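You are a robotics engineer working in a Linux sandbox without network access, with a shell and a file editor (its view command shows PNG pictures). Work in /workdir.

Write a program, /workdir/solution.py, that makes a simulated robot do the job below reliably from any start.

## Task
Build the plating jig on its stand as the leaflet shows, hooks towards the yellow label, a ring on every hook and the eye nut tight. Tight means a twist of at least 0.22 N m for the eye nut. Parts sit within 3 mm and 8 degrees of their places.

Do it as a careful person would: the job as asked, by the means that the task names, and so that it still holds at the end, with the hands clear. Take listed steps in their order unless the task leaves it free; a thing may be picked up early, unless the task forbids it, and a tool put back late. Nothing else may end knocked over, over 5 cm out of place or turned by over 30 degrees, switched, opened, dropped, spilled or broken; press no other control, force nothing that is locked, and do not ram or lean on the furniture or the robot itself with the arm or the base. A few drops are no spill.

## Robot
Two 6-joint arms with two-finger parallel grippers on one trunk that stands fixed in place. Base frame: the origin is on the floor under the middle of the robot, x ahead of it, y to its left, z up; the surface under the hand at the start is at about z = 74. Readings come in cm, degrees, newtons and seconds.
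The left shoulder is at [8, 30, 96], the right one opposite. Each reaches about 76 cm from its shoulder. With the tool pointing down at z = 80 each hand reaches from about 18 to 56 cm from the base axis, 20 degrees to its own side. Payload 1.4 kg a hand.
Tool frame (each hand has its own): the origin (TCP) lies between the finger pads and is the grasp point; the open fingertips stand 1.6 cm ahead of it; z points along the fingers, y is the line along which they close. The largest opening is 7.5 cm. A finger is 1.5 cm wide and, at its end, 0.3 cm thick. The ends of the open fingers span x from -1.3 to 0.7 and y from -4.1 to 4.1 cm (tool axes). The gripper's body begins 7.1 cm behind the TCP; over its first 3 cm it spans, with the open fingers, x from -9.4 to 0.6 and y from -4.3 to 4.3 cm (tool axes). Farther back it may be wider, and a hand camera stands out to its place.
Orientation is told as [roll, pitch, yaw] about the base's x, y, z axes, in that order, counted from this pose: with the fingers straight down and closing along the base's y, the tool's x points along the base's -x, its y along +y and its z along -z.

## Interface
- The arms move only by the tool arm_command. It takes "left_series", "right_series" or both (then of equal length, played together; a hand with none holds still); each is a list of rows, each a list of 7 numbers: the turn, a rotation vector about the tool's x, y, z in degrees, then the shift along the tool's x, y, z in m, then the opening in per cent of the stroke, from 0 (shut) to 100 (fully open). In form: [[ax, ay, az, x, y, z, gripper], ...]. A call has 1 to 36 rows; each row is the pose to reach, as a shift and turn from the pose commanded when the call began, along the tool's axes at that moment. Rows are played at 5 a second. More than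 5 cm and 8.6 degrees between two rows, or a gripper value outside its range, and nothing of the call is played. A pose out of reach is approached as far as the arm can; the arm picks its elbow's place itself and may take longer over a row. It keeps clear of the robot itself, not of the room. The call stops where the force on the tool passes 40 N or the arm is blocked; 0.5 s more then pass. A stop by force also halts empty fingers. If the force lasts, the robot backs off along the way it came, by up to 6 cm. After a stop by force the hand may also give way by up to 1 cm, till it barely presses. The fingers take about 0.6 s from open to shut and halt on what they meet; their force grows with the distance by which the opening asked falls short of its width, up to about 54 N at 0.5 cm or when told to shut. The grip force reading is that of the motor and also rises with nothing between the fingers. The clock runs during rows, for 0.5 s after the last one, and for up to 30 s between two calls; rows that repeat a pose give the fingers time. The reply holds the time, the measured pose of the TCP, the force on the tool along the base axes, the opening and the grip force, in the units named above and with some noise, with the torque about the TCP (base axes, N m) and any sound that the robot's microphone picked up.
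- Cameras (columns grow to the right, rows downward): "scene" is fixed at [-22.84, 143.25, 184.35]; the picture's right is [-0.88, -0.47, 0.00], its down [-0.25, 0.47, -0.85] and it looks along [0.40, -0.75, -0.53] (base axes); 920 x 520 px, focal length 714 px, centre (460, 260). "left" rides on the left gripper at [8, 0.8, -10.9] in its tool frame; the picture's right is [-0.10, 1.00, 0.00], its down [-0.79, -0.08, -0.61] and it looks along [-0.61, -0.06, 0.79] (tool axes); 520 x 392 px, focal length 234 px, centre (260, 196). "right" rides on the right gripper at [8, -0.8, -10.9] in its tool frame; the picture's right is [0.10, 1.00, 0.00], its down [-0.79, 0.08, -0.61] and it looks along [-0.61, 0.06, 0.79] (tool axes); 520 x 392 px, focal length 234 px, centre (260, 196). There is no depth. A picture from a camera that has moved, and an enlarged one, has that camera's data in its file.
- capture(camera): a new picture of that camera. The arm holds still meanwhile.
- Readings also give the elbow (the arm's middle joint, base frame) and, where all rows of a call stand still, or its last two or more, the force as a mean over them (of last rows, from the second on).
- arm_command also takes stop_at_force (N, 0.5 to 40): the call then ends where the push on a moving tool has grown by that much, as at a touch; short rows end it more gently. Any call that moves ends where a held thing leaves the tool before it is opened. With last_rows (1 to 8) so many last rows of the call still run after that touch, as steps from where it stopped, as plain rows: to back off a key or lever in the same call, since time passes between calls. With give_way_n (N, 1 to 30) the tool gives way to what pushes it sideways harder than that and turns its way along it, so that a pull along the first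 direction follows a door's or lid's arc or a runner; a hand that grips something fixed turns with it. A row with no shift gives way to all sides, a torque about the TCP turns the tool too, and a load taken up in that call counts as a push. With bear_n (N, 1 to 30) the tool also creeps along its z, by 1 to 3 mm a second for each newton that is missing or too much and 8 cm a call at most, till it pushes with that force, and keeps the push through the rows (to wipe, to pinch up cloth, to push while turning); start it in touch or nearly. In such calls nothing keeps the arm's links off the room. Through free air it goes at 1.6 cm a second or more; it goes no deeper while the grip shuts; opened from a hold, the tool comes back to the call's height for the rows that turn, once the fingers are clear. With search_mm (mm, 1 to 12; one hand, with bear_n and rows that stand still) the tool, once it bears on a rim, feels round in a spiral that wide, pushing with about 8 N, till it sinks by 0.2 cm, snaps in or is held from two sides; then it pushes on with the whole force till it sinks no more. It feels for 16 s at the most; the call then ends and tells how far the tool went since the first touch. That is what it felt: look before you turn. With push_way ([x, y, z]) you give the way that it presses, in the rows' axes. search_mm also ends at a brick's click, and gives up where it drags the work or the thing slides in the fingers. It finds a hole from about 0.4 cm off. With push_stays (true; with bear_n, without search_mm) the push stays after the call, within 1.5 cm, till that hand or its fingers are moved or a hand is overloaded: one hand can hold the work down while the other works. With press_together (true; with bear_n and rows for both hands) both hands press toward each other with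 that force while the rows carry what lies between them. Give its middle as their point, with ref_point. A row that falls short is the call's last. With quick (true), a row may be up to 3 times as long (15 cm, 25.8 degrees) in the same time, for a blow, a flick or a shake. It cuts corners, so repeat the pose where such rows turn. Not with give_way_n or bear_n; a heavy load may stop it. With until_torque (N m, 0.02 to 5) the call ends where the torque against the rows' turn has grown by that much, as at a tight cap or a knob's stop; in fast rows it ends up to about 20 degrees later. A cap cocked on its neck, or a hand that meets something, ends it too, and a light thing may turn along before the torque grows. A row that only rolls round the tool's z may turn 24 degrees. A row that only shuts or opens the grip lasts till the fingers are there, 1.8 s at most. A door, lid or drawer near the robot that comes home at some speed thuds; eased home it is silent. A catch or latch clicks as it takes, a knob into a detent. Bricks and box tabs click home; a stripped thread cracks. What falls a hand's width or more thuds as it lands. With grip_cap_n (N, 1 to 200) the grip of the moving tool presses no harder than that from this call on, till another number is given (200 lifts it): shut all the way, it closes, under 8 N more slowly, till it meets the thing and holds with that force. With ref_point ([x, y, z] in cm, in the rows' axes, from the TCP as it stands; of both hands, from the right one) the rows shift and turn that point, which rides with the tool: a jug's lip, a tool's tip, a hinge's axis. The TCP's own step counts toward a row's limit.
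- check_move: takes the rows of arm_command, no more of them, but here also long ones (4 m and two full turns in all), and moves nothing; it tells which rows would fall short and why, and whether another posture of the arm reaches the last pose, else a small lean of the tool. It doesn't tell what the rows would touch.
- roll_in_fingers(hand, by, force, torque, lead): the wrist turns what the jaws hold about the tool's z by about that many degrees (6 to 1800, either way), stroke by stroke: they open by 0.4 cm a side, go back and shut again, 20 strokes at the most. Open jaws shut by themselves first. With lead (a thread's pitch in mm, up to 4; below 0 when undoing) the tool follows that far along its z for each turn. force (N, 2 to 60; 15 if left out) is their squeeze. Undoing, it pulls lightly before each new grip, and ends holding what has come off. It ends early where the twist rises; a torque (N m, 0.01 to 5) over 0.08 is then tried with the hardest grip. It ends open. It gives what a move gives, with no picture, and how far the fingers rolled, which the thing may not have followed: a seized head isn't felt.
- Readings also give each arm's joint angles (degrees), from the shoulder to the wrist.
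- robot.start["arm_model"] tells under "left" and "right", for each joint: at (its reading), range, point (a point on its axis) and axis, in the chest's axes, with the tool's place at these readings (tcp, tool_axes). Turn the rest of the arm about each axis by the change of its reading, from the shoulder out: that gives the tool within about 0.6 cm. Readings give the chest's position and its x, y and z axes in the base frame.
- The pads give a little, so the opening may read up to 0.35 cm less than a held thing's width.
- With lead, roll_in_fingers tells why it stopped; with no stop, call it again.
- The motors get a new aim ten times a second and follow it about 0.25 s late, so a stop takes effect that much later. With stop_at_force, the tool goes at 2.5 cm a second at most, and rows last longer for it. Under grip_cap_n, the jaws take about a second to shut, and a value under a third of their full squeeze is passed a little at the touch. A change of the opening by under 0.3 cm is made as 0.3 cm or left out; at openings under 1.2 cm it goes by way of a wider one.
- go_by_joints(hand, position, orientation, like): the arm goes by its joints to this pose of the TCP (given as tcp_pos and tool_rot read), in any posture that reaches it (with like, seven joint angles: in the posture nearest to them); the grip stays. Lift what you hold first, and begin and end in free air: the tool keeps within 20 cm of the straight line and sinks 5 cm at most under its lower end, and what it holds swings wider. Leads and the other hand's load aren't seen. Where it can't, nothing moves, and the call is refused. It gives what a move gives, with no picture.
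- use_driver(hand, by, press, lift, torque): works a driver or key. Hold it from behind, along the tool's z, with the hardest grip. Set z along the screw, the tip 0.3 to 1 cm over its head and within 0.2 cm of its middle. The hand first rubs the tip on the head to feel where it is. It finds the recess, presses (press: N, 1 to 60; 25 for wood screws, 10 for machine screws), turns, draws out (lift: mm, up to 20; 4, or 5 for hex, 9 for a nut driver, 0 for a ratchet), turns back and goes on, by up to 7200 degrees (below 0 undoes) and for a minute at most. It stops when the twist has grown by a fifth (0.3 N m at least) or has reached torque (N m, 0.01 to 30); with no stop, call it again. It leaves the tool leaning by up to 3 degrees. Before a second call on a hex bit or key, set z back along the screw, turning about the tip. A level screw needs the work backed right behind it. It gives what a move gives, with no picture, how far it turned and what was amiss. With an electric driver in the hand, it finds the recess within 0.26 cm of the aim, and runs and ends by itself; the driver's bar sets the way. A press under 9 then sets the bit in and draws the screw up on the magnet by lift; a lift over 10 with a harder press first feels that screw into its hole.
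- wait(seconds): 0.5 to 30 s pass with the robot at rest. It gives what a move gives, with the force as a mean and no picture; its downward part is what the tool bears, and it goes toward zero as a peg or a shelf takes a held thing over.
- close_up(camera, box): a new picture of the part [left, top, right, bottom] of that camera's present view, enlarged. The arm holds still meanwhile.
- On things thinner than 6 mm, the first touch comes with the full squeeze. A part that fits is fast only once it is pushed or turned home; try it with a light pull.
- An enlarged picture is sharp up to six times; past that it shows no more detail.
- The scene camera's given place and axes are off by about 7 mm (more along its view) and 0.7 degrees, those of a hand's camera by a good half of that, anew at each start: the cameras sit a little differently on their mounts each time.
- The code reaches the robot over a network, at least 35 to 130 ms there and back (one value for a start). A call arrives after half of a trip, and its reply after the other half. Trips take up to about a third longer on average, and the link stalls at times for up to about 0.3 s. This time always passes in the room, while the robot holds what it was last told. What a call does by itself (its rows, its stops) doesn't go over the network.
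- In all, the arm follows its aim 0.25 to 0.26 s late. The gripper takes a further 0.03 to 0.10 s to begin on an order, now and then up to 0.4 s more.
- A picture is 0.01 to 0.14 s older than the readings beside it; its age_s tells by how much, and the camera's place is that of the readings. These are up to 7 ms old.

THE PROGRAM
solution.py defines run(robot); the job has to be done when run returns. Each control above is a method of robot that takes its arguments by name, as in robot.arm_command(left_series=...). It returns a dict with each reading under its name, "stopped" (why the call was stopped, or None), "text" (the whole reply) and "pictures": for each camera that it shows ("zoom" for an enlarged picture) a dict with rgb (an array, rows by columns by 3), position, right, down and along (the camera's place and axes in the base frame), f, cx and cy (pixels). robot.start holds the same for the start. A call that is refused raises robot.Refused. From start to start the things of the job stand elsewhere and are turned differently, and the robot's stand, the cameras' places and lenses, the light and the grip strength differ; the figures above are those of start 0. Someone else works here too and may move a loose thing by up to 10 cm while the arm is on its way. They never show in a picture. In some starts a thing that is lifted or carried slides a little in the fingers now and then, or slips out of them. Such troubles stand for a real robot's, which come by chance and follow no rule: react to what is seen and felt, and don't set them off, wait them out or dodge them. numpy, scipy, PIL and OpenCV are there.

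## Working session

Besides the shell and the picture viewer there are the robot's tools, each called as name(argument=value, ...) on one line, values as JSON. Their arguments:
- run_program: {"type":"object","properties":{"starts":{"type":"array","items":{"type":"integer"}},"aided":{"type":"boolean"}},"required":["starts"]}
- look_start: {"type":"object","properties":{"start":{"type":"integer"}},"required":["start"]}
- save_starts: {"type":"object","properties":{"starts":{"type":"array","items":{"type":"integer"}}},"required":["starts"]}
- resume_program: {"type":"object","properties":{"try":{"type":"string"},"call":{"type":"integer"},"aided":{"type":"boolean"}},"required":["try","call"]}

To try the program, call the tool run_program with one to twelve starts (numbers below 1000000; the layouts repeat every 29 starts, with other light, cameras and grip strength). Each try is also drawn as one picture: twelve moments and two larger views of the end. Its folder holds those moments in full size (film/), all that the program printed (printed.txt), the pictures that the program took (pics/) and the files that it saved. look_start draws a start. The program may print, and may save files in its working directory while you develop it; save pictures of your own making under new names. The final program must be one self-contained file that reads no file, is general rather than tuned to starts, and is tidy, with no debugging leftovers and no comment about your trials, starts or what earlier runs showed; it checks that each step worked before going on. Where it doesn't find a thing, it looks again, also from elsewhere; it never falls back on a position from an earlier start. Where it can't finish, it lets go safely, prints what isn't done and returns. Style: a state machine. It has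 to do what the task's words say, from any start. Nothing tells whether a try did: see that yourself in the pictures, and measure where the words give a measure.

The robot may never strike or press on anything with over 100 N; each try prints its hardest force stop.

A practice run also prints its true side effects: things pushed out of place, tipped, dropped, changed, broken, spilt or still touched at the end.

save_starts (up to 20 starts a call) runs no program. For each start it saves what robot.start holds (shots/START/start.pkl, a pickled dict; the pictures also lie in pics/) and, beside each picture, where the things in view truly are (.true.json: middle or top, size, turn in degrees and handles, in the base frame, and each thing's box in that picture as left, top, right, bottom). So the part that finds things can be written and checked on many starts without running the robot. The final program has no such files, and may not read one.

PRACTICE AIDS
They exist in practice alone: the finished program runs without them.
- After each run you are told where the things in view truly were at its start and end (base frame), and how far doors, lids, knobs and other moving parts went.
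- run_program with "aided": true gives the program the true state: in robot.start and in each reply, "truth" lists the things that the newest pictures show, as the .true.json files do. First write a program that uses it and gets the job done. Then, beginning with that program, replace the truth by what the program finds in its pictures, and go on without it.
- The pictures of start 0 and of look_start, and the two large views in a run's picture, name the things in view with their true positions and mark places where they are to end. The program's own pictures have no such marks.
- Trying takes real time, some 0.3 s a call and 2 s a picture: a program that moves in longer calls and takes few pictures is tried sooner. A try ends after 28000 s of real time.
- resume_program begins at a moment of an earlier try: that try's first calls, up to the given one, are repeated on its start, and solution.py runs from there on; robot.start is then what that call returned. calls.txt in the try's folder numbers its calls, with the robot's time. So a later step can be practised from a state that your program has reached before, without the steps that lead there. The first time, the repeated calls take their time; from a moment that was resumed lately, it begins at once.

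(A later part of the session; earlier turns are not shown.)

```bash
cd /workdir; cat src/d_hand.py
```

```text
# ---------------------------------------------------------------- moving an arm

STROKE, GAPE, LET_GO = 7.5, 2.0, 1.3
FULL_SQUEEZE, LOOSE_SQUEEZE = 200, 10
PLAY = np.array([0.2, 0.03, 0.05, 0.06, 0.08, 0.18])
SOFTNESS = np.array([0.75, 0.8, 0.75, 5.4, 5.4, 5.4])
FRICTION = np.array([0.62, 0.27, 0.56, 0.81, 0.77, 0.94])
FRICTION_PER_TORQUE = np.array([0, 0.156, 0.11, 0.62, 1.3, 0])
OWN_WEIGHTS = ((2, (0, 0, 0), 7.0), (3, (0, 0, 0), 15.0), (6, (-HAND_OFFSET, 0, -10), 5.0))
LOAD_WEIGHTS = {"bar": 1.66, "nut": 0.6}
RUN_UP = np.array([0.5, 0.7, 0.8, 0.8, 0.7, 0.8])


def pose_from_reading(position, angles):
    roll, pitch, yaw = angles
    return shift(*position) @ turn("z", yaw) @ turn("y", pitch) @ turn("x", roll) @ DOWN


def camera_from_picture(picture):
    u, _, v = np.linalg.svd(np.array([picture["right"], picture["down"], picture["along"]]).T)
    return pose(u @ v, picture["position"])


def between(A, B, spacing=1.0):
    """Poses on the straight way from A to B, A left out."""
    distance, angle = apart(A, B)
    step, count = step_of(inverse(A) @ B), int(max(distance, angle / 3) / spacing) + 1
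    return np.array([A @ nudge(step * k / count) for k in range(1, count + 1)])


class Hand:
    """One arm. Its soft joints trail their aims by sag and friction, so the aims lead by as much.

    For each joint a local bias and the friction's scale are learnt as the arm moves.
    """

    def __init__(self, robot, belief, side):
        start = robot.start
        self.robot, self.belief, self.side, self.sign = robot, belief, side, SIDES[side]
        self.origin = shift(*start["chest position"]) @ shift(6, 30 * self.sign)
        read = pose_from_reading(start[side + "_tcp_pos"], start[side + "_tool_rot"])
        self.reading = joints_for(self.sign, inverse(self.origin) @ read)[0]
        self.joints = self.goal = self.aim = self.reading
        self.heading = np.zeros(6)
        self.lag, self.lag_doubt = np.tile([0.0, 1.0], (6, 1)), np.tile(np.diag([0.15, 0.12]) ** 2, (6, 1, 1))
        camera = camera_from_picture(start["pictures"][side])
        self.mount = pose((inverse(read) @ camera)[:3, :3], (8.01, 0.784 * self.sign, -10.93))
        self.picture_shift = shift(*(read @ self.mount - camera)[:3, 3])
        self.base = Frame(belief, None, self.origin, spread(0.8, 1.0))
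        self.linkage = Linkage(belief, self.base, self.sign, self.joints)
        self.tool = Frame(belief, self.linkage, np.eye(4), self.wobble())
        self.camera = Frame(belief, self.tool, self.mount, spread(0.4, 0.5))
        self.opening = self.width = STROKE
        self.cast, self.wood_seen = np.zeros(3), 0
        self.load = self.hold = self.partner = None
        self.reply, self.adrift, self.first_picture = start, False, start["pictures"][side]

    def wobble(self):
        """Covariance of the part of the tool's pose error that changes with every move."""
        T = self.linkage.world()
        effect = np.kron(np.eye(2), T[:3, :3].T) @ self.linkage.own_effect(T[:3, 3])
        return effect @ effect.T * math.radians(0.16) ** 2 + spread(0.09, 0.15)

    def pose(self):
        return self.tool.world()

    def frames(self, joints):
        """World frames of the links and of the tool at these joint angles."""
        frames = [self.base.T @ link for link in links(self.sign, joints + self.linkage.offsets)]
        return frames[:-1] + [frames[-1] @ self.tool.T]

    def solve(self, T):
        """Joint angles that truly bring the tool to T, and the degrees by which the tool could still turn."""
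        joints, spare = joints_for(self.sign, inverse(self.base.T) @ T @ inverse(self.tool.T))
        joints = joints - self.linkage.offsets
        spare = np.minimum(spare, np.minimum(joints - USABLE[:, 0], USABLE[:, 1] - joints))
        spare[..., [3, 5]] *= np.abs(np.sin(np.radians(joints[..., [4]])))
        return joints, spare.min(-1)

    def lean_to(self, T, start):
        """Joint angles for a pose just out of reach: the tool, or its load, gets to its place but leans a little."""
        point = np.zeros(3) if self.load is None else self.load.T[:3, 3]

        def miss(joints):
            off = inverse(T) @ self.frames(joints)[-1]
            return np.r_[carry(off, point) - point, 3 * rotation_vector(off[:3, :3])]

        found = least_squares(miss, np.clip(start, *USABLE.T), bounds=USABLE.T, ftol=1e-3, max_nfev=25)
        if np.linalg.norm(found.fun[:3]) > 0.5 or np.linalg.norm(found.fun[3:]) > 3 * math.radians(15):
            raise Trouble("a pose is out of reach")
        return found.x

    def parts(self, joints=None):
        """Shapes and poses of the hand and the arm."""
        frames = self.frames(self.joints if joints is None else joints)
        return [(hand_shape(round(self.width, 1)), frames[-1])] + [(s, frames[k]) for k, s in LINK_SHAPES.items()]

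    def bulk(self):
        """Generous balls round the arm, for the other one to keep out of: centres and radii."""
        frames = self.frames(self.joints)
        groups = [(frames[-1], np.array([(0, 0, -1, 5.0), (-4.4, 0, -7, 8.0), (-4.4, 0, -16, 4.5), (8, 0, -12, 3.0)])),
                  (frames[1], np.array([(0, 0, 0, 6.0), (0, 0, 7, 5.0)]))]
        groups += [(frames[k], balls) for k, balls in ARM_BALLS.items()]
        return np.vstack([np.c_[carry(T, balls[:, :3]), balls[:, 3] + 2.0] for T, balls in groups])

    def take_pose(self, read):
        reading = joints_for(self.sign, inverse(self.origin) @ read)[0]
        moved = np.linalg.norm(reading - self.reading)
        self.joints, self.reading = np.clip(self.joints, reading - PLAY, reading + PLAY), reading
        self.linkage.read(self.joints)
        if moved > 0.25:
            self.belief.fade(self.tool, math.exp(-moved / 25) * (1 - 0.15 * min(moved / 2, 1)), self.wobble())

    def take(self, reply):
        self.reply, self.width = reply, reply[self.side + "_grip_width"]
        self.take_pose(pose_from_reading(reply[self.side + "_tcp_pos"], reply[self.side + "_tool_rot"]))

    def picture(self, box=None):
        reply = self.robot.capture(camera=self.side) if box is None else self.robot.close_up(camera=self.side, box=box)
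        picture = reply["pictures"][self.side if box is None else "zoom"]
        self.take_pose(self.picture_shift @ camera_from_picture(picture) @ inverse(self.mount))
        return View(picture, self.camera, self.cast)

    def order(self, control, **arguments):
        """Calls the robot; a stop makes the measured poses the aims of both arms. Says whether there was none."""
        try:
            reply = getattr(self.robot, control)(**arguments)
        except self.robot.Refused as refusal:
            raise Trouble(f"a move was refused: {refusal}") from refusal
        for hand in (self, self.partner):
            hand.take(reply)
            if reply["stopped"]:
                hand.lose_aim()
        return not reply["stopped"]

    def lose_aim(self):
        self.aim, self.heading, self.adrift = self.reading.copy(), np.zeros(6), True

    def play(self, aims, **options):
        """Plays joint aims as rows; says whether they all ran."""
        poses = list(links(self.sign, np.vstack([self.aim, aims]))[-1])
        rows = poses[:1]
        for T in poses[1:]:
            distance, angle = apart(rows[-1], T)
            rows += [T] if distance < 4.8 and angle < 8.2 else list(between(rows[-1], T, 2.5))
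        ran = True
        for first in range(0, len(rows) - 1, 36):
            steps = [step_of(inverse(rows[first]) @ T) for T in rows[first + 1:first + 37]]
            series = [[*np.degrees(step[3:]).tolist(), *(step[:3] / 100).tolist(), self.opening / STROKE * 100]
                      for step in steps]
            ran = self.order("arm_command", **{self.side + "_series": series}, **options)
            self.aim, fell_short = joints_for(self.sign, rows[first + len(steps)])[0], "out of reach" in self.reply["text"]
            self.adrift |= fell_short
            if not ran or fell_short and np.abs(self.aim - self.reading).max() > 3:
                self.lose_aim()
                ran = False
                break
        for hand in (self, self.partner):
            hand.check_load()
        return ran

    def anchor(self):
        """After a stop the commanded pose is known only roughly; this sets it to the present pose."""
        position, angles, joints = (self.reply[self.side + key] for key in ("_tcp_pos", "_tool_rot", "_joint angles"))
        try:
            if self.order("go_by_joints", hand=self.side, position=position, orientation=angles, like=joints):
                self.aim = joints_for(self.sign, inverse(self.origin) @ pose_from_reading(position, angles))[0]
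        except Trouble as trouble:
            print(f"anchoring the {self.side} arm: {trouble}")
        self.adrift, self.heading = False, np.zeros(6)

    def check_load(self):
        left_the_tool = f"({self.side} hand): the held thing left" in (self.reply["stopped"] or "")
        if self.load is not None and (self.width < 0.08 or left_the_tool):
            thing, self.load = self.load, None
            thing.lose(thing.world())
            self.grip(self.hold.width + LET_GO, 3)
            raise Slip(f"the {thing.kind} slipped out")

    def schedule(self, path, pace):
        """Joint goals, one a row, that start and end gently; pace 1 is about 17 cm a second."""
        path = np.vstack([np.linspace(a, b, int(np.abs(b - a).max() / 3) + 2)[:-1] for a, b in zip(path, path[1:])]
                         + [path[-1:]])
        tools = links(self.sign, path)[-1]
        spans = [max(d / 3.5, a / 6.5) for d, a in map(apart, tools, tools[1:])]
        clock = np.r_[0, np.cumsum(np.maximum(spans, np.abs(np.diff(path, axis=0)).max(1) / 7))]
        count = int(clock[-1] / pace + 2.3 * min(1.0, math.sqrt(clock[-1] / pace))) + 1
        speeds = np.minimum(np.minimum(np.arange(count) + 1, count - np.arange(count) - 0.4) / 3, 1)
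        return np.array([np.interp(np.cumsum(speeds) / speeds.sum() * clock[-1], clock, q) for q in path.T]).T

    def steer(self, goals, free=True, press=0.0, **options):
        """Plays joint goals, pressing down with so many newtons. Only free moves teach the lags."""
        weight, centre = (0.0, np.zeros(3)) if self.load is None else (
            LOAD_WEIGHTS.get(self.load.kind, 0.2), self.load.T[:3, 3])
        own, extra = (moments(self.sign, goals, each) for each in (OWN_WEIGHTS, [(6, centre, weight - press)]))
        sags, bands = SOFTNESS * (extra + 0.04 * own), FRICTION + FRICTION_PER_TORQUE * np.abs(own + extra)
        self.goal, before, keep = goals[-1], self.joints, math.exp(-np.linalg.norm(goals[-1] - self.joints) / 30)
        self.lag[:, 0] *= keep
        self.lag_doubt = self.lag_doubt * np.outer([keep, 1], [keep, 1]) + np.diag([0.15 ** 2 * (1 - keep ** 2), 1e-5])
        aims, turned_at = [], before
        for goal, sag, band in zip(goals, sags, bands):
            moving = np.abs(goal - turned_at) > 0.1
            self.heading = np.where(moving, np.sign(goal - turned_at), self.heading)
            turned_at = np.where(moving, goal, turned_at)
            aims.append(goal + sag + self.lag[:, 0] + self.heading * band * self.lag[:, 1])
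        ran = self.play(np.clip(aims + aims[-1:], LIMITS[:, 0] + 0.5, LIMITS[:, 1] - 0.5), **options)
        slid = np.minimum(np.abs(self.joints - before), np.abs(goals[-1] - goals[-5:][0]) / 0.7) > RUN_UP
        for k in np.flatnonzero(slid) if ran and free else []:
            self.learn_lag(k, np.array([1, self.heading[k] * bands[-1, k]]), self.aim[k] - self.joints[k] - sags[-1, k])
        return ran

    def learn_lag(self, joint, row, lag):
        doubt = self.lag_doubt[joint]
        gain = doubt @ row / (row @ doubt @ row + 0.18 ** 2)
        self.lag[joint] += gain * np.clip(lag - row @ self.lag[joint], -0.6, 0.6)
        doubt -= np.outer(gain, row @ doubt)

    def follow(self, path, pace=1.0, free=True, **options):
        if self.adrift:
            self.anchor()
        return self.steer(self.schedule(np.vstack([self.joints, path]), pace), free, **options)

    def path_through(self, poses):
        path, spare = self.solve(np.asarray(poses))
        for k in np.flatnonzero(spare < 0):
            path[k] = self.lean_to(poses[k], path[k - 1] if k else self.joints)
        return path

    def trace(self, poses, pace=0.5, free=True, **options):
        return self.follow(self.path_through(poses), pace, free, **options)

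    def line(self, T, pace=0.5, free=True, **options):
        return self.trace(between(self.pose(), T), pace, free, **options)

    def miss(self, T):
        return self.pose()[:3, 3] - T[:3, 3]

    def settle(self, T, away, tolerances, attempts=2):
        """While T is missed, backs off and comes again with every joint sliding, so that the lags repeat."""
        for attempt in range(attempts):
            if np.linalg.norm(self.miss(T) / tolerances) < 1 + 0.25 * attempt:
                return
            goal, back = self.path_through([T, shift(*away) @ T])
            back -= goal
            back = np.where(np.abs(back) > RUN_UP, back, np.copysign(RUN_UP, back + 0.1))
            self.steer(goal + np.array([0.7, 1, 1, 1, 0.7, 0.4, 0.15, 0, 0])[:, None] * back, free=False)
            self.lag[:, 0] += 0.7 * np.clip(goal - self.joints, -0.6, 0.6)

    def stir_round(self, T, radius, press):
        """Presses down at T while circling and wagging, so that the load finds its way in."""
        phase = np.arange(14) * math.pi / 3.5
        size = radius * np.minimum(np.arange(14) + 1, 14 - np.arange(14)).clip(0, 3) / 3
        centre = shift(*self.load.world()[:3, 3])
        wag = centre @ turn("z", 8 * size * np.sin(0.6 * phase)) @ inverse(centre)
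        poses = shift(size * np.cos(phase), size * np.sin(phase)) @ wag @ T
        self.steer(self.path_through([*poses, T]), free=False, press=press)

    def grip(self, opening, rows=2, squeeze=FULL_SQUEEZE):
        self.opening = opening
        self.play([self.aim] * rows, grip_cap_n=squeeze)
        return self.width
```

```bash
cd /workdir; head -c 29000 src/e_bench.py
```

```text
# ---------------------------------------------------------------- finding things

ON_TABLE = spread(0.7, 0.7, 0, 0, 0, 8.0)
LEVEL = spread(0, 0, 0.04, 0.15, 0.15, 0)
ANYWHERE = spread(4.0, 4.0, 0, 0, 0, 5.0)
FIXED = spread(0.4, 0.4, 0.05, 0.1, 0.1, 0.7)
IN_SLOT = spread(0.15, 0.08, 0.04, 2.0, 7.0, 0.7)
GUESSED = {"rack": spread(0.4, 0.4, 0, 0, 0, 2.5), "leaflet": spread(1.5, 3.0, 0.5, 0.5, 2.0, 5.0),
           "nut": spread(0.7, 0.7, 0, 0, 0, 24.0)}
WANTED = {"stand": 1, "leaflet": 1, "tube": 3, "bar": 3, "nut": 1, "washer": 1, "rack": 1}
LEAST_LIKENESS = {"rack": 0.15, "leaflet": 0.4, **dict.fromkeys(RING_KINDS, 0.5)}
FACING_ROBOT = ("stand", "leaflet", "rack")
PROPPED_UP = spread(0.3, 0.3, 0.4, 8.0, 8.0, 0)
TIP_ALLOWANCE = 0.5
PARKED = np.array([-30.0, -45, 120, 72, 90, 0])


def resting(kind, fallen=False):
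    """Poses in which a kind of thing rests on a level at z = 0."""
    flat = [shift(z=0.21) @ turn("y", 90)]
    upright = {"tube": [shift(z=TUBE_LENGTH / 2)], "washer": [shift(z=WASHER_HEIGHT / 2)]}
    toppled = {"tube": [shift(z=1.4) @ turn("x", 90)], "nut": [shift(z=1.2) @ turn("y", 101)],
               "bar": [shift(z=HUB_HEIGHT) @ turn("x", 180), shift(z=1.4) @ turn("y", 90)]}
    poses = flat if kind in RING_KINDS else upright.get(kind, [np.eye(4)])
    return poses + toppled.get(kind, []) if fallen else poses


def hook_evidence(view, T):
    """How clearly bare metal shows where the hooks of a bar at T would be, and not beside them."""
    points = np.array([[(x, place + aside, z) for place in HOOK_PLACES for x, z in HOOK_PROFILE[1:4]]
                       for aside in (0, -1.0, 1.0)])
    metal = lookup(view.paint_map("steel", 1), view.project(carry(T, points)))
    return np.mean(metal[0] - metal[1:].mean(0))


def unexplained(view, pixels, known):
    """Those of the pixels that look at the table's level, with no known thing in the way."""
    ground = view.on_level(pixels, TABLE)
    pixels = pixels[(ground[:, 0] > 15) & (np.linalg.norm(ground - view.eye, axis=1) < 150)]
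    for shape, T in known:
        pixels = pixels[np.isinf(first_hits(view, pixels, shape, T)).all(1)]
    return pixels


class Template:
    """Points on a resting thing that show its paints, and points beside it that should not."""

    steps = (1.0, 0.6, 0.4, 0.25, 0.15, 0)

    def __init__(self, kind, rest):
        self.kind, self.rest = kind, rest
        parts = [(SHAPES[ring], T) for ring, T in RING_SLOTS[::-1]] if kind == "rack" else [(SHAPES[kind], rest)]
        inner, paints = [], []
        for shape, T in parts:
            for points, paint in shape.pieces:
                count = 1 if paint == "mirror" else int(6 + np.ptp(points, axis=0).max())
                mix = RANDOM.dirichlet(np.full(len(points), 0.12 if count > 1 else 50), count)
                inner += list(carry(T, 0.9 * mix @ points + 0.1 * points.mean(0)))
                paints += ["steel" if paint == "mirror" else paint] * count
            if shape.wire:
                line = carry(T, shape.wire[0][::3])
                line = line[line[:, 2] > 2.6] if kind == "rack" else line
                inner, paints = inner + list(line), paints + [shape.wire[2]] * len(line)
        self.inner, self.paints = np.array(inner), np.array(paints)
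        self.source = np.repeat(np.arange(len(inner)), 12)
        room = 0.4 + parts[0][0].slim
        outer = self.inner[self.source] + RANDOM.normal(size=(len(self.source), 3)) * room * [1.5, 1.5, 0.5]
        distance = np.min([shape.distance(carry(inverse(T), outer)) for shape, T in parts], 0)
        beside = RANDOM.permutation(np.flatnonzero((distance > 0.7 * room) & (outer[:, 2] > 0)))[:len(inner) + 20]
        self.outer, self.source = outer[beside], self.source[beside]

    def likeness(self, view, places):
        """How well the picture matches at each place: x, y and yaw on the table."""
        T = shift(places[:, 0], places[:, 1], TABLE) @ turn("z", places[:, 2])
        inner, outer = view.project(carry(T, self.inner)), view.project(carry(T, self.outer))
        score = np.zeros(len(places))
        for paint in set(self.paints):
            image, own = view.paint_map(paint, 1), self.paints == paint
            weight = 0.25 if paint == "steel" and self.kind == "bar" else 1.0
            seen = (lookup(image, inner[:, own]) * view.inside(inner[:, own], 0)).mean(1)
            score += weight * (seen - lookup(image, outer[:, own[self.source]]).mean(1))
        if self.kind in FACING_ROBOT:
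            return score / len(set(self.paints))
        return score * (0.4 + 0.6 * ramp(lookup(view.paint_map("table", 8), outer).mean(1), 0.1, 0.4))

    def seeds(self, view, known):
        """Places that would explain pixels of the first paint."""
        paint = self.paints[0]
        shown = view.paint_map(paint, 1) > 0.5
        if self.kind not in FACING_ROBOT:
            shown &= view.paint_map(paint, 16) < 0.7
        pixels = unexplained(view, RANDOM.permutation(np.argwhere(shown))[:6000, ::-1] + 0.5, known)
        if len(pixels) < 5:
            return np.zeros((0, 3))
        _, cell, crowd = np.unique(pixels // 12, axis=0, return_inverse=True, return_counts=True)
        chance = (0.1 + lookup(view.paint_map("table", 16), pixels[None])[0]) / crowd[cell.ravel()] ** 0.7
        pixels = RANDOM.choice(pixels, 2500, p=chance / chance.sum())
        anchors = RANDOM.choice(self.inner[self.paints == paint], len(pixels))
        widest = {"stand": 12, "rack": 12, "leaflet": 35}.get(self.kind, 180)
        yaws = RANDOM.uniform(-widest, widest, len(pixels))
        middles = view.on_level(pixels, TABLE + anchors[:, 2:]) - carry(turn("z", yaws), anchors[:, None])[:, 0]
        return np.c_[middles[:, :2], yaws]

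    def guesses(self, view, known):
        """Likely poses, best first, where no known thing shows."""
        places, sway = self.seeds(view, known), 40 / SHAPES[self.kind].radius
        for size in self.steps if len(places) else ():
            score = self.likeness(view, places) - (places[:, 0] < 15) - (places[:, 0] > 95)
            places, score, best = places[np.argsort(-score)], np.sort(score)[::-1], []
            while len(places) and len(best) < 8 and score[0] > 0.15:
                best.append(places[0])
                far = np.linalg.norm(places[:, :2] - places[0, :2], axis=1) > 2.0
                places, score = places[far], score[far]
            if not best:
                return []
            places = np.repeat(best, 80, 0) + RANDOM.normal(size=(80 * len(best), 3)) * size * [1, 1, sway]
            if self.kind == "bar":
                places[::3, 2] += 180
            places = np.vstack([best, places])
            if size == 0:
                good = self.likeness(view, np.array(best)) > LEAST_LIKENESS.get(self.kind, 0.28)
                return [shift(x, y, TABLE) @ turn("z", yaw) @ self.rest for x, y, yaw in np.array(best)[good]]
        return []


class RingTemplate(Template):
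    """A lying ring mirrors its surroundings; it is told by the sharp edges on both sides of its wire."""

    steps = (0.2, 0.12, 0.06, 0)

    def __init__(self, kind, rest):
        self.kind, self.rest, self.line = kind, rest, carry(rest, SHAPES[kind].wire[0][::3])

    def seeds(self, view, known):
        pixels = unexplained(view, block(*(np.arange(12.0, size - 12, 4) for size in view.size), (0,))[:, :2], known)
        middles = view.on_level(pixels, TABLE)[:, :2]
        yaws = range(0, 120, 12) if self.kind == "triangle ring" else [0]
        places = [np.c_[middles, np.full(len(middles), yaw)] for yaw in yaws if len(middles)]
        return np.vstack([np.zeros((0, 3))] + [each[np.argsort(-self.likeness(view, each))[:200]] for each in places])

    def likeness(self, view, places):
        points = carry(shift(places[:, 0], places[:, 1], TABLE) @ turn("z", places[:, 2]), self.line)
        pixels, depth = view.project(points), np.maximum(view.local(points)[..., 2:], 2)
        normals = unit(np.roll(pixels, 1, 1) - np.roll(pixels, -1, 1))[..., ::-1] * [-1, 1]
        half = normals * SHAPES[self.kind].wire[1] * view.focal / depth
        return np.mean([view.inside(rim) / (1 + (view.edge_distance(rim, normals) / 2) ** 2)
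                        for rim in (pixels + half, pixels - half)], (0, 2))


class LeafletTemplate(Template):
    """The leaflet is told by its foot: paper above, table before it, and no paper beside it."""

    def __init__(self, kind, rest):
        self.kind, self.rest, lean = kind, rest, turn("y", 30)
        self.inner = carry(lean, block((0,), np.linspace(-19.5, 19.5, 27), (0.6, 2.0)))
        self.paints = np.full(len(self.inner), "paper")
        self.face = carry(lean, block((0,), (-20, -10, 0, 10, 20), np.linspace(3, 29, 8)))
        self.beside = carry(lean, block((0,), (-23, 23), np.linspace(1, 12, 6)))
        self.before = block((-1.5,), np.linspace(-19.5, 19.5, 27), (0,))

    def likeness(self, view, places):
        T = shift(places[:, 0], places[:, 1], TABLE) @ turn("z", places[:, 2])

        def shown(points, paint):
            pixels = view.project(carry(T, points))
            return lookup(view.paint_map(paint, 4), pixels) * view.inside(pixels, 0)

        foot = shown(self.inner, "paper").reshape(len(T), -1, 2).mean(2) * shown(self.before, "table")
        return foot.mean(1) + 0.4 * (shown(self.face, "paper").mean(1) - shown(self.beside, "paper").mean(1))


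@lru_cache(maxsize=None)
def templates(kind, fallen):
    style = RingTemplate if kind in RING_KINDS else LeafletTemplate if kind == "leaflet" else Template
    return [style(kind, rest) for rest in resting(kind, fallen)]


class Route:
    """Seeks a free way in joint angles, with random trees that grow from both of its ends."""

    sweep = np.array([1, 1, 0.8, 0.5, 0.4, 0.25])

    def __init__(self, bench, hand, goal):
        self.bench, self.hand, self.ends = bench, hand, np.array([hand.joints, goal])
        self.room_at_ends = bench.clearance(hand, self.ends, loaded=True)

    def advance(self, a, b, margin=1.5):
        """How far the arm gets from a straight towards b; near the ends of the way less room will do."""
        way = np.linspace(a, b, int(np.abs(b - a) @ self.sweep / 1.2) + 2)
        needed = np.minimum((self.room_at_ends - 0.15 + 0.08 * cdist(way, self.ends)).min(1), margin)
        for first in range(0, len(way), 24):
            tight = self.bench.clearance(self.hand, way[first:first + 24], loaded=True) < needed[first:first + 24]
            if tight.any():
                return way[max(first + tight.argmax() - 3, 0)]
        return b

    def targets(self, count):
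        """Postures to grow towards: the tool drawn up and back from either end, and others, ever farther afield."""
        hand, share = self.hand, RANDOM.uniform(-0.2, 1.2, (count, 1)).clip(0, 1)
        joints = self.ends[0] + share * (self.ends[1] - self.ends[0])
        retreats = RANDOM.uniform((-16, -10, 0), (2, 10, 26), (count, 3)) * RANDOM.uniform(0.3, 1, (count, 1))
        joints[::2] = hand.solve(shift(*retreats.T) @ hand.frames(joints)[-1])[0][::2]
        widths = np.linspace(10, 50, count) * RANDOM.uniform(0, 1, count)
        joints = np.clip(joints + widths[:, None] * RANDOM.normal(size=(count, 6)), *(USABLE + [5, -5]).T)
        same, spare = hand.solve(hand.frames(joints)[-1])
        joints = joints[(spare > 1) & (np.abs(same - joints).max(1) < 1) & (np.abs(joints[:, 0]) < 100)]
        return joints[self.bench.clearance(hand, joints, loaded=True) > 2.5] if len(joints) else joints

    def grow(self, tree, target):
        """Extends the nearest branch of a tree towards the target; returns the new branch."""
        branch = min(tree, key=lambda branch: np.abs(branch[-1] - target) @ self.sweep)
        tree.append(branch + [self.advance(branch[-1], target)])
        return tree[-1]

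    def shortened(self, way):
        """The way backwards, with its corners cut where that leaves ample room."""
        way, short = [each for a, b in zip(way, way[1:]) for each in (a, (a + b) / 2)] + way[-1:], []
        while way:
            short.append(way.pop())
            way = way[:next((k + 1 for k, point in enumerate(way[:-2])
                             if self.advance(short[-1], point, 2.4) is point), len(way))]
        return [point for before, point, after in zip([np.inf] + short, short, short[1:] + [np.inf])
                if not np.allclose(before + after, 2 * point)]

    def find(self):
        """The waypoints after the start, or None."""
        start, goal = self.ends
        if self.advance(start, goal) is goal:
            return self.ends[1:]
        trees = [[start]], [[goal]]
        for count, target in enumerate(self.targets(500)):
            side = count % 2
            mine = self.grow(trees[side], target)
            theirs = self.grow(trees[1 - side], mine[-1])
            if theirs[-1] is mine[-1]:
                way = mine + theirs[-2::-1]
                for _ in range(4 + side):
                    way = self.shortened(way)
                return np.array(way[1:])
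        return None


class Bench:
    """The two hands, the things on the table, and looking and moving among them.

    While a ring changes hands, giver holds the true shapes of the giving arm, so that the other can come close.
    While later steps are weighed, foreseen holds the room that the finished jig will take.
    """

    def __init__(self, robot):
        self.belief, self.things, self.giver, self.edges = Belief(), [], [], None
        self.surveyed, self.foreseen = False, []
        self.hands = [Hand(robot, self.belief, side) for side in SIDES]
        self.chest = shift(*robot.start["chest position"]) @ shift(6)
        self.hands[0].partner, self.hands[1].partner = self.hands[::-1]
        for hand in self.hands:
            view = View(hand.first_picture, hand.camera, hand.cast)
            self.learn_cast(hand, view)
            self.fit_fingers(hand, view)

    def all_of(self, kind):
        return [thing for thing in self.things if thing.kind == kind and not thing.lost]

    def solids(self, *left_out):
        return [(thing.shape, thing.world()) for thing in self.things if not thing.lost and thing not in left_out]

    def hiders(self, *left_out):
        return self.solids(*left_out) + [part for hand in self.hands for part in hand.parts()]

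    def known(self, fallen):
        """Shapes that explain what a picture shows; a fallen part may lie on the rack or on the stand's plate."""
        stands, racks = (self.all_of(kind) * fallen for kind in ("stand", "rack"))
        return self.hiders(*stands, *racks) + [(POST, stand.world()) for stand in stands]

    # ------------------------------------------------------------ looking

    def learn_cast(self, hand, view):
        seen, cast = colour_cast(view)
        if seen > hand.wood_seen:
            hand.wood_seen, hand.cast, view.cast, view.maps = seen, cast, cast, {}

    def fit_fingers(self, hand, view):
        shape, T = hand.parts()[0]
        fit = Fit(view, shape, T, self.solids(), self.belief.relative(hand.tool, hand.camera, T[:3, 3])[1])
        if fit.quality > 0.7 and fit.surprise < 25:
            self.belief.absorb(hand.tool, hand.camera, fit)

    def trial(self, view, thing):
        view.refresh()
        T = thing.world()
        return Fit(view, thing.shape, T, self.hiders(thing), self.belief.relative(thing, view.frame, T[:3, 3])[1])

    def fit(self, view, thing, least=0.5, fewest=14):
        """Fits a thing in a picture, with more and more of its slack if need be, and takes the best fit in.

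        Returns whether that fit was good, or None if too little of the thing shows.
        """
        saved, tries, T = self.belief.covariance, [], thing.world()
        edge_on = thing.kind in RING_KINDS and thing.support() == "hand" and abs(unit(T[:3, 3] - view.eye) @ T[:3, 0]) < 0.4
        for share in (0, 1) if thing.guessed else (0, 0.3, 0.7) if edge_on else (0, 1, 2.5):
            self.belief.covariance = saved.copy()
            thing.stir(share)
            for hand in self.hands:
                self.belief.loosen(hand.tool, hand.wobble() * 3 * share ** 2 * (view.frame is hand.camera))
            fit = self.trial(view, thing)
            merit = (fit.quality - 0.04 * share) * (fit.count >= fewest + 18 * share and fit.surprise < 20)
            tries.append((merit, fit, self.belief.covariance))
            if merit > 0.74 or fit.count < fewest / 2:
                break
        merit, fit, self.belief.covariance = max(tries, key=lambda each: each[0])
        thing.last_fit = fit
        if merit < max(least, 0.58 * (thing.kind in RING_KINDS)):
            self.belief.covariance = saved
            return False if fit.count >= fewest else None
        if thing.guessed:
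            self.belief.loosen(thing, in_own_axes(ANYWHERE, pose(thing.T[:3, :3], (0, 0, 0))))
            thing.guessed = False
        self.belief.absorb(thing, view.frame, fit)
        return True

    def zoom_box(self, hand, points, margin):
        """The part of a hand's picture that holds the points with a margin in cm; None if that is all of it."""
        view = View(hand.first_picture, hand.camera, hand.cast)
        pixels = view.project(points)
        pad = margin * view.focal / np.maximum(view.local(points)[:, 2:], 5)
        low, high = np.clip((pixels - pad).min(0), 0, view.size), np.clip((pixels + pad).max(0), 0, view.size)
        size = view.size * max(((high - low) / view.size).max(), 1 / 5)
        corner = np.clip((low + high - size) / 2, 0, view.size - size)
        return None if size[0] > 0.85 * view.size[0] else np.r_[corner, corner + size].round().astype(int).tolist()

    def look(self, hand, things, points=None, margin=1.2):
        """One enlarged picture of the things (or of these points), and for each whether it was there."""
        if points is None:
            points = np.vstack([thing.corners() for thing in things])
        view = hand.picture(self.zoom_box(hand, points, margin))
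        return [self.fit(view, thing) for thing in things]

    def look_at(self, hand, thing):
        """Looks at a thing together with what it rests on; says whether it was there."""
        if isinstance(thing.parent, Thing):
            return self.look(hand, [thing.parent, thing], thing.corners(), 2.5)[1]
        return self.look(hand, [thing])[0]

    def missing(self):
        counts = dict(WANTED, **{kind: 4 for kind in RING_KINDS if self.all_of("rack")})
        return [kind for kind, count in counts.items() if len(self.all_of(kind)) < count]

    def scan(self, hand, points, fallen):
        """A wide picture refits what is known and is searched for what is missing; rings need a closer one."""
        wide = hand.picture()
        self.learn_cast(hand, wide)
        for thing in self.all_of("stand") + self.all_of("bar") + self.all_of("tube"):
            thing.stir(0.15)
            self.fit(wide, thing, 0.7, 40)
        for kind in self.missing():
            view = hand.picture(self.zoom_box(hand, points, 9.0)) if kind in RING_KINDS else wide
            for template in templates(kind, fallen):
                view.refresh()
                guesses = template.guesses(view, self.known(fallen)) if kind in self.missing() else []
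                for seen in [inverse(view.camera) @ T for T in guesses[:5]]:
                    if kind in self.missing():
                        self.try_guess(hand, view, template, hand.camera.world() @ seen, fallen)

    def try_guess(self, hand, view, template, T, fallen):
        """Accepts a guessed thing if its outline fits, also in an enlarged picture, and if it has room."""
        view.refresh()
        kind, rest = template.kind, template.rest
        ground = T @ inverse(rest)
        levels = TABLE + np.array([0, RACK_FLOOR, PLATE_TOP, RACK_TOP] if fallen else [0])
        places = [shift(*view.on_level(view.project(ground[:3, 3]), level)) @ turn("z", azimuth_of(ground[:, 0])) @ rest
                  for level in levels]
        T = next((place for place in places if not self.crowded(kind, place)), None)
        if T is None:
            return
        propped = T is not places[0]
        doubt, slack = (in_own_axes(each + propped * PROPPED_UP, rest)
                        for each in (LEVEL + GUESSED.get(kind, ON_TABLE), ON_TABLE))
        saved, known = self.belief.snapshot(), list(self.things)
        twins = [thing for thing in self.all_of(kind) if thing.parent is None and apart(thing.world(), T)[0] < 4]
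        thing = twins[0] if twins else Thing(self.belief, kind, None, T, doubt)
        thing.put(None, T, doubt, FIXED if kind in FACING_ROBOT else slack)
        thing.guessed, thing.propped = True, propped
        self.things += [] if twins else [thing]
        found = self.confirm_rack(hand, thing) if kind == "rack" else self.confirm(hand, view, thing)
        if not found or (not propped and self.crowded(kind, thing.world(), thing)):
            self.things = known
            self.belief.restore(saved)

    def crowded(self, kind, T, *left_out):
        """Whether a thing at T would stand in another."""
        balls = np.array([[0, 0, 0.3, 0.8]]) if kind in FACING_ROBOT else load_balls(kind)
        return any((shape.distance(carry(inverse(place) @ T, balls[:, :3])) - balls[:, 3]).min() < -0.3
                   for shape, place in self.solids(*left_out))

    def confirm(self, hand, view, thing):
        view.refresh()
        T = thing.world()
        if thing.kind in FACING_ROBOT:
            return self.fit(view, thing, 0.65, 60)
        shown, whole = (len(outline(view, thing.shape, T, others, 2.0)[0]) for others in (self.hiders(thing), []))
        if shown < 0.7 * whole or view.inside(view.project(carry(T, thing.shape.corners)), 0).mean() < 0.8:
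            return False
        if whole > 100 and self.trial(view, thing).quality < 0.45:
            return False
        view = hand.picture(self.zoom_box(hand, carry(T, thing.shape.corners), 1.2))
        if thing.kind == "bar":
            seen = self.trial(view, thing).pose
            lead = hook_evidence(view, seen) - hook_evidence(view, seen @ turn("z", 180))
            if abs(lead) < 0.15:
                return False
            thing.T = T @ turn("z", 180 * (lead < 0))
        return self.fit(view, thing, 0.62)

    def confirm_rack(self, hand, rack):
        """The rack's slots look alike, so it is also fitted whole slots away from the guess."""
        view = hand.picture(self.zoom_box(hand, rack.corners(), 3.0))
        self.things += [Thing(self.belief, kind, rack, slot, IN_SLOT) for kind, slot in RING_SLOTS]
        options = []
        for T in rack.T @ shift(np.array([0, -1, 1]) * SLOT_PITCH):
            rack.T = T
            options.append((self.trial(view, rack).quality, T))
        rack.T = max(options, key=lambda option: option[0])[1]
        return view.inside(view.project(rack.corners())).mean() > 0.7 and self.fit(view, rack, 0.72, 300)

    # ------------------------------------------------------------ keeping clear

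    def clearance(self, hand, joints, opening=None, left_out=(), loaded=False, alone=False):
        """Least room, up to 3 cm, round arm and hand (and load, if asked) at each set of joint angles."""
        frames = hand.frames(np.atleast_2d(joints))
        balls = hand_balls(hand.sign)
        if loaded and hand.load is not None:
            carried = load_balls(hand.load.kind)
            balls = np.vstack([balls, np.c_[carry(hand.load.T, carried[:, :3]), carried[:, 3:]]])
        opening = np.reshape(max(hand.width, hand.opening) if opening is None else opening, (-1, 1, 1))
        centres = carry(frames[-1], balls[:, :3]) + opening / 2 * balls[:, 5:] * frames[-1][:, None, :3, 1]
        centres = np.concatenate([centres] + [carry(frames[k], part[:, :3]) for k, part in ARM_BALLS.items()], 1)
        sizes = np.vstack([balls[:, 3:5]] + [part[:, 3:5] for part in ARM_BALLS.values()]).sum(1)
        radii = np.broadcast_to(sizes, centres.shape[:2])
        room = np.minimum(centres[..., 2] - TABLE - radii + TIP_ALLOWANCE * (sizes < 0.25), 3.0)
        low, high = centres.min((0, 1)) - 9, centres.max((0, 1)) + 9
        still = self.solids(hand.load, *left_out) + [(TRUNK, self.chest)] + self.unknown_space() + self.foreseen
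        for (shape, T), reach in [(each, radii) for each in still] + [(each, radii + 0.6) for each in self.giver]:
            corners = carry(T, shape.corners)
            if np.all(corners.max(0) > low) and np.all(corners.min(0) < high):
                local = carry(inverse(T), centres)
                near = (np.abs(local - shape.middle) - shape.corners[-1] + shape.middle).max(-1) < reach + room
                if near.any():
                    room[near] = np.minimum(room[near], shape.distance(local[near]) - reach[near])
        if not (alone or self.giver):
            theirs = hand.partner.bulk()
            gaps = (cdist(centres.reshape(-1, 3), theirs[:, :3]) - theirs[:, 3]).min(1)
            room = np.minimum(room, gaps.reshape(room.shape) - radii)
        return room.min(1)

    def unknown_space(self):
        """Room that may hold tall things which have not been found yet."""
        depth = 41 if not self.all_of("stand") else 58 if not self.all_of("leaflet") else None
        fog = [] if depth is None else [(FOG, shift(depth, 0, TABLE))]
        return [] if self.surveyed else fog + [(MIST, shift(z=TABLE))]

    def make_room(self, hand, poses):
        """Parks the other hand if it is in the way at any of these tool poses."""
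        joints = hand.solve(np.asarray(poses))[0]
        if np.any(self.clearance(hand, joints, loaded=True) < self.clearance(hand, joints, loaded=True, alone=True)):
            self.park(hand.partner)

    def travel(self, hand, T, insist=True):
        """Takes a hand to T through free air; if it insists, the other hand gives way."""
        goal, spare = hand.solve(T)
        if spare < 0:
            raise Trouble("a pose is out of reach")
        path = Route(self, hand, goal).find()
        if path is None and insist and not self.giver:
            self.park(hand.partner)
            path = Route(self, hand, goal).find()
        if path is None:
            raise Trouble("there is no free way")
        for way in (path, path[-1:]):
            if not hand.follow(way, 1.0 if hand.load is None else 0.8):
                raise Trouble(f"the arm did not get there: {hand.reply['stopped'] or 'out of its reach'}")
            distance, angle = apart(hand.pose(), hand.frames(goal)[-1])
            hand.adrift |= distance > 0.6 or angle > 1.8
            if not hand.adrift:
                break

    def park(self, hand):
        if np.abs(PARKED - hand.joints).max() > 5:
            self.travel(hand, hand.frames(PARKED)[-1], insist=False)

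    def go_and_see(self, hand, points, distances, elevations, azimuths=None, left_out=(), alone=False):
        """Takes a camera to the nearest free place from which the points show; says whether there is one."""
        count, target = 400, points.mean(0)
        if azimuths is None:
            azimuths = azimuth_of(target - hand.origin[:3, 3]) + np.array([-50, 50])
        limits = np.array([azimuths, elevations, distances], float)
        azimuth, elevation, distance = RANDOM.uniform(*limits.T, (count, 3)).T
        eyes = target - (turn("z", azimuth) @ turn("y", elevation))[:, :3, 0] * distance[:, None]
        poses = shift(*eyes.T) @ pointing(azimuth, 68 - elevation) @ shift(*-hand.camera.T[:3, 3])
        blockers = self.solids(*left_out) + ([] if alone else hand.partner.parts())

        def shows(eye, shapes):
            depths = [shape.depths(carry(inverse(T), eye), (points - eye) @ T[:3, :3]).min(1) for shape, T in shapes]
            return np.mean(np.min(depths + [np.ones(len(points))], 0) > 0.97) > 0.7

        view = View(hand.first_picture, hand.camera, hand.cast)
        sight = target - view.eye
        now = *bearing(sight), np.linalg.norm(sight)
        if (np.all(np.abs(now - limits.mean(1)) < np.ptp(limits, axis=1) / 2 + 3) and view.local(target)[2] > 0
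                and view.inside(view.project(points), 30).all() and shows(view.eye, blockers + hand.parts())):
            return True
        joints, spare = hand.solve(poses)
        usable = np.flatnonzero(spare > 5)
        usable = usable[np.argsort(np.abs(joints[usable] - hand.joints).max(1))][:100]
        for k in usable[self.clearance(hand, joints[usable], alone=alone) > 2.5] if len(usable) else []:
            if shows(eyes[k], blockers):
                try:
                    if alone:
                        self.make_room(hand, [poses[k]])
                    self.travel(hand, poses[k], insist=alone)
                except Slip:
                    raise
                except Trouble as trouble:
                    print(f"going to look: {trouble}")
                    return False
                return True
 
```

```bash
cd /workdir; tail -c +29001 src/e_bench.py
```

```text
       return False
```

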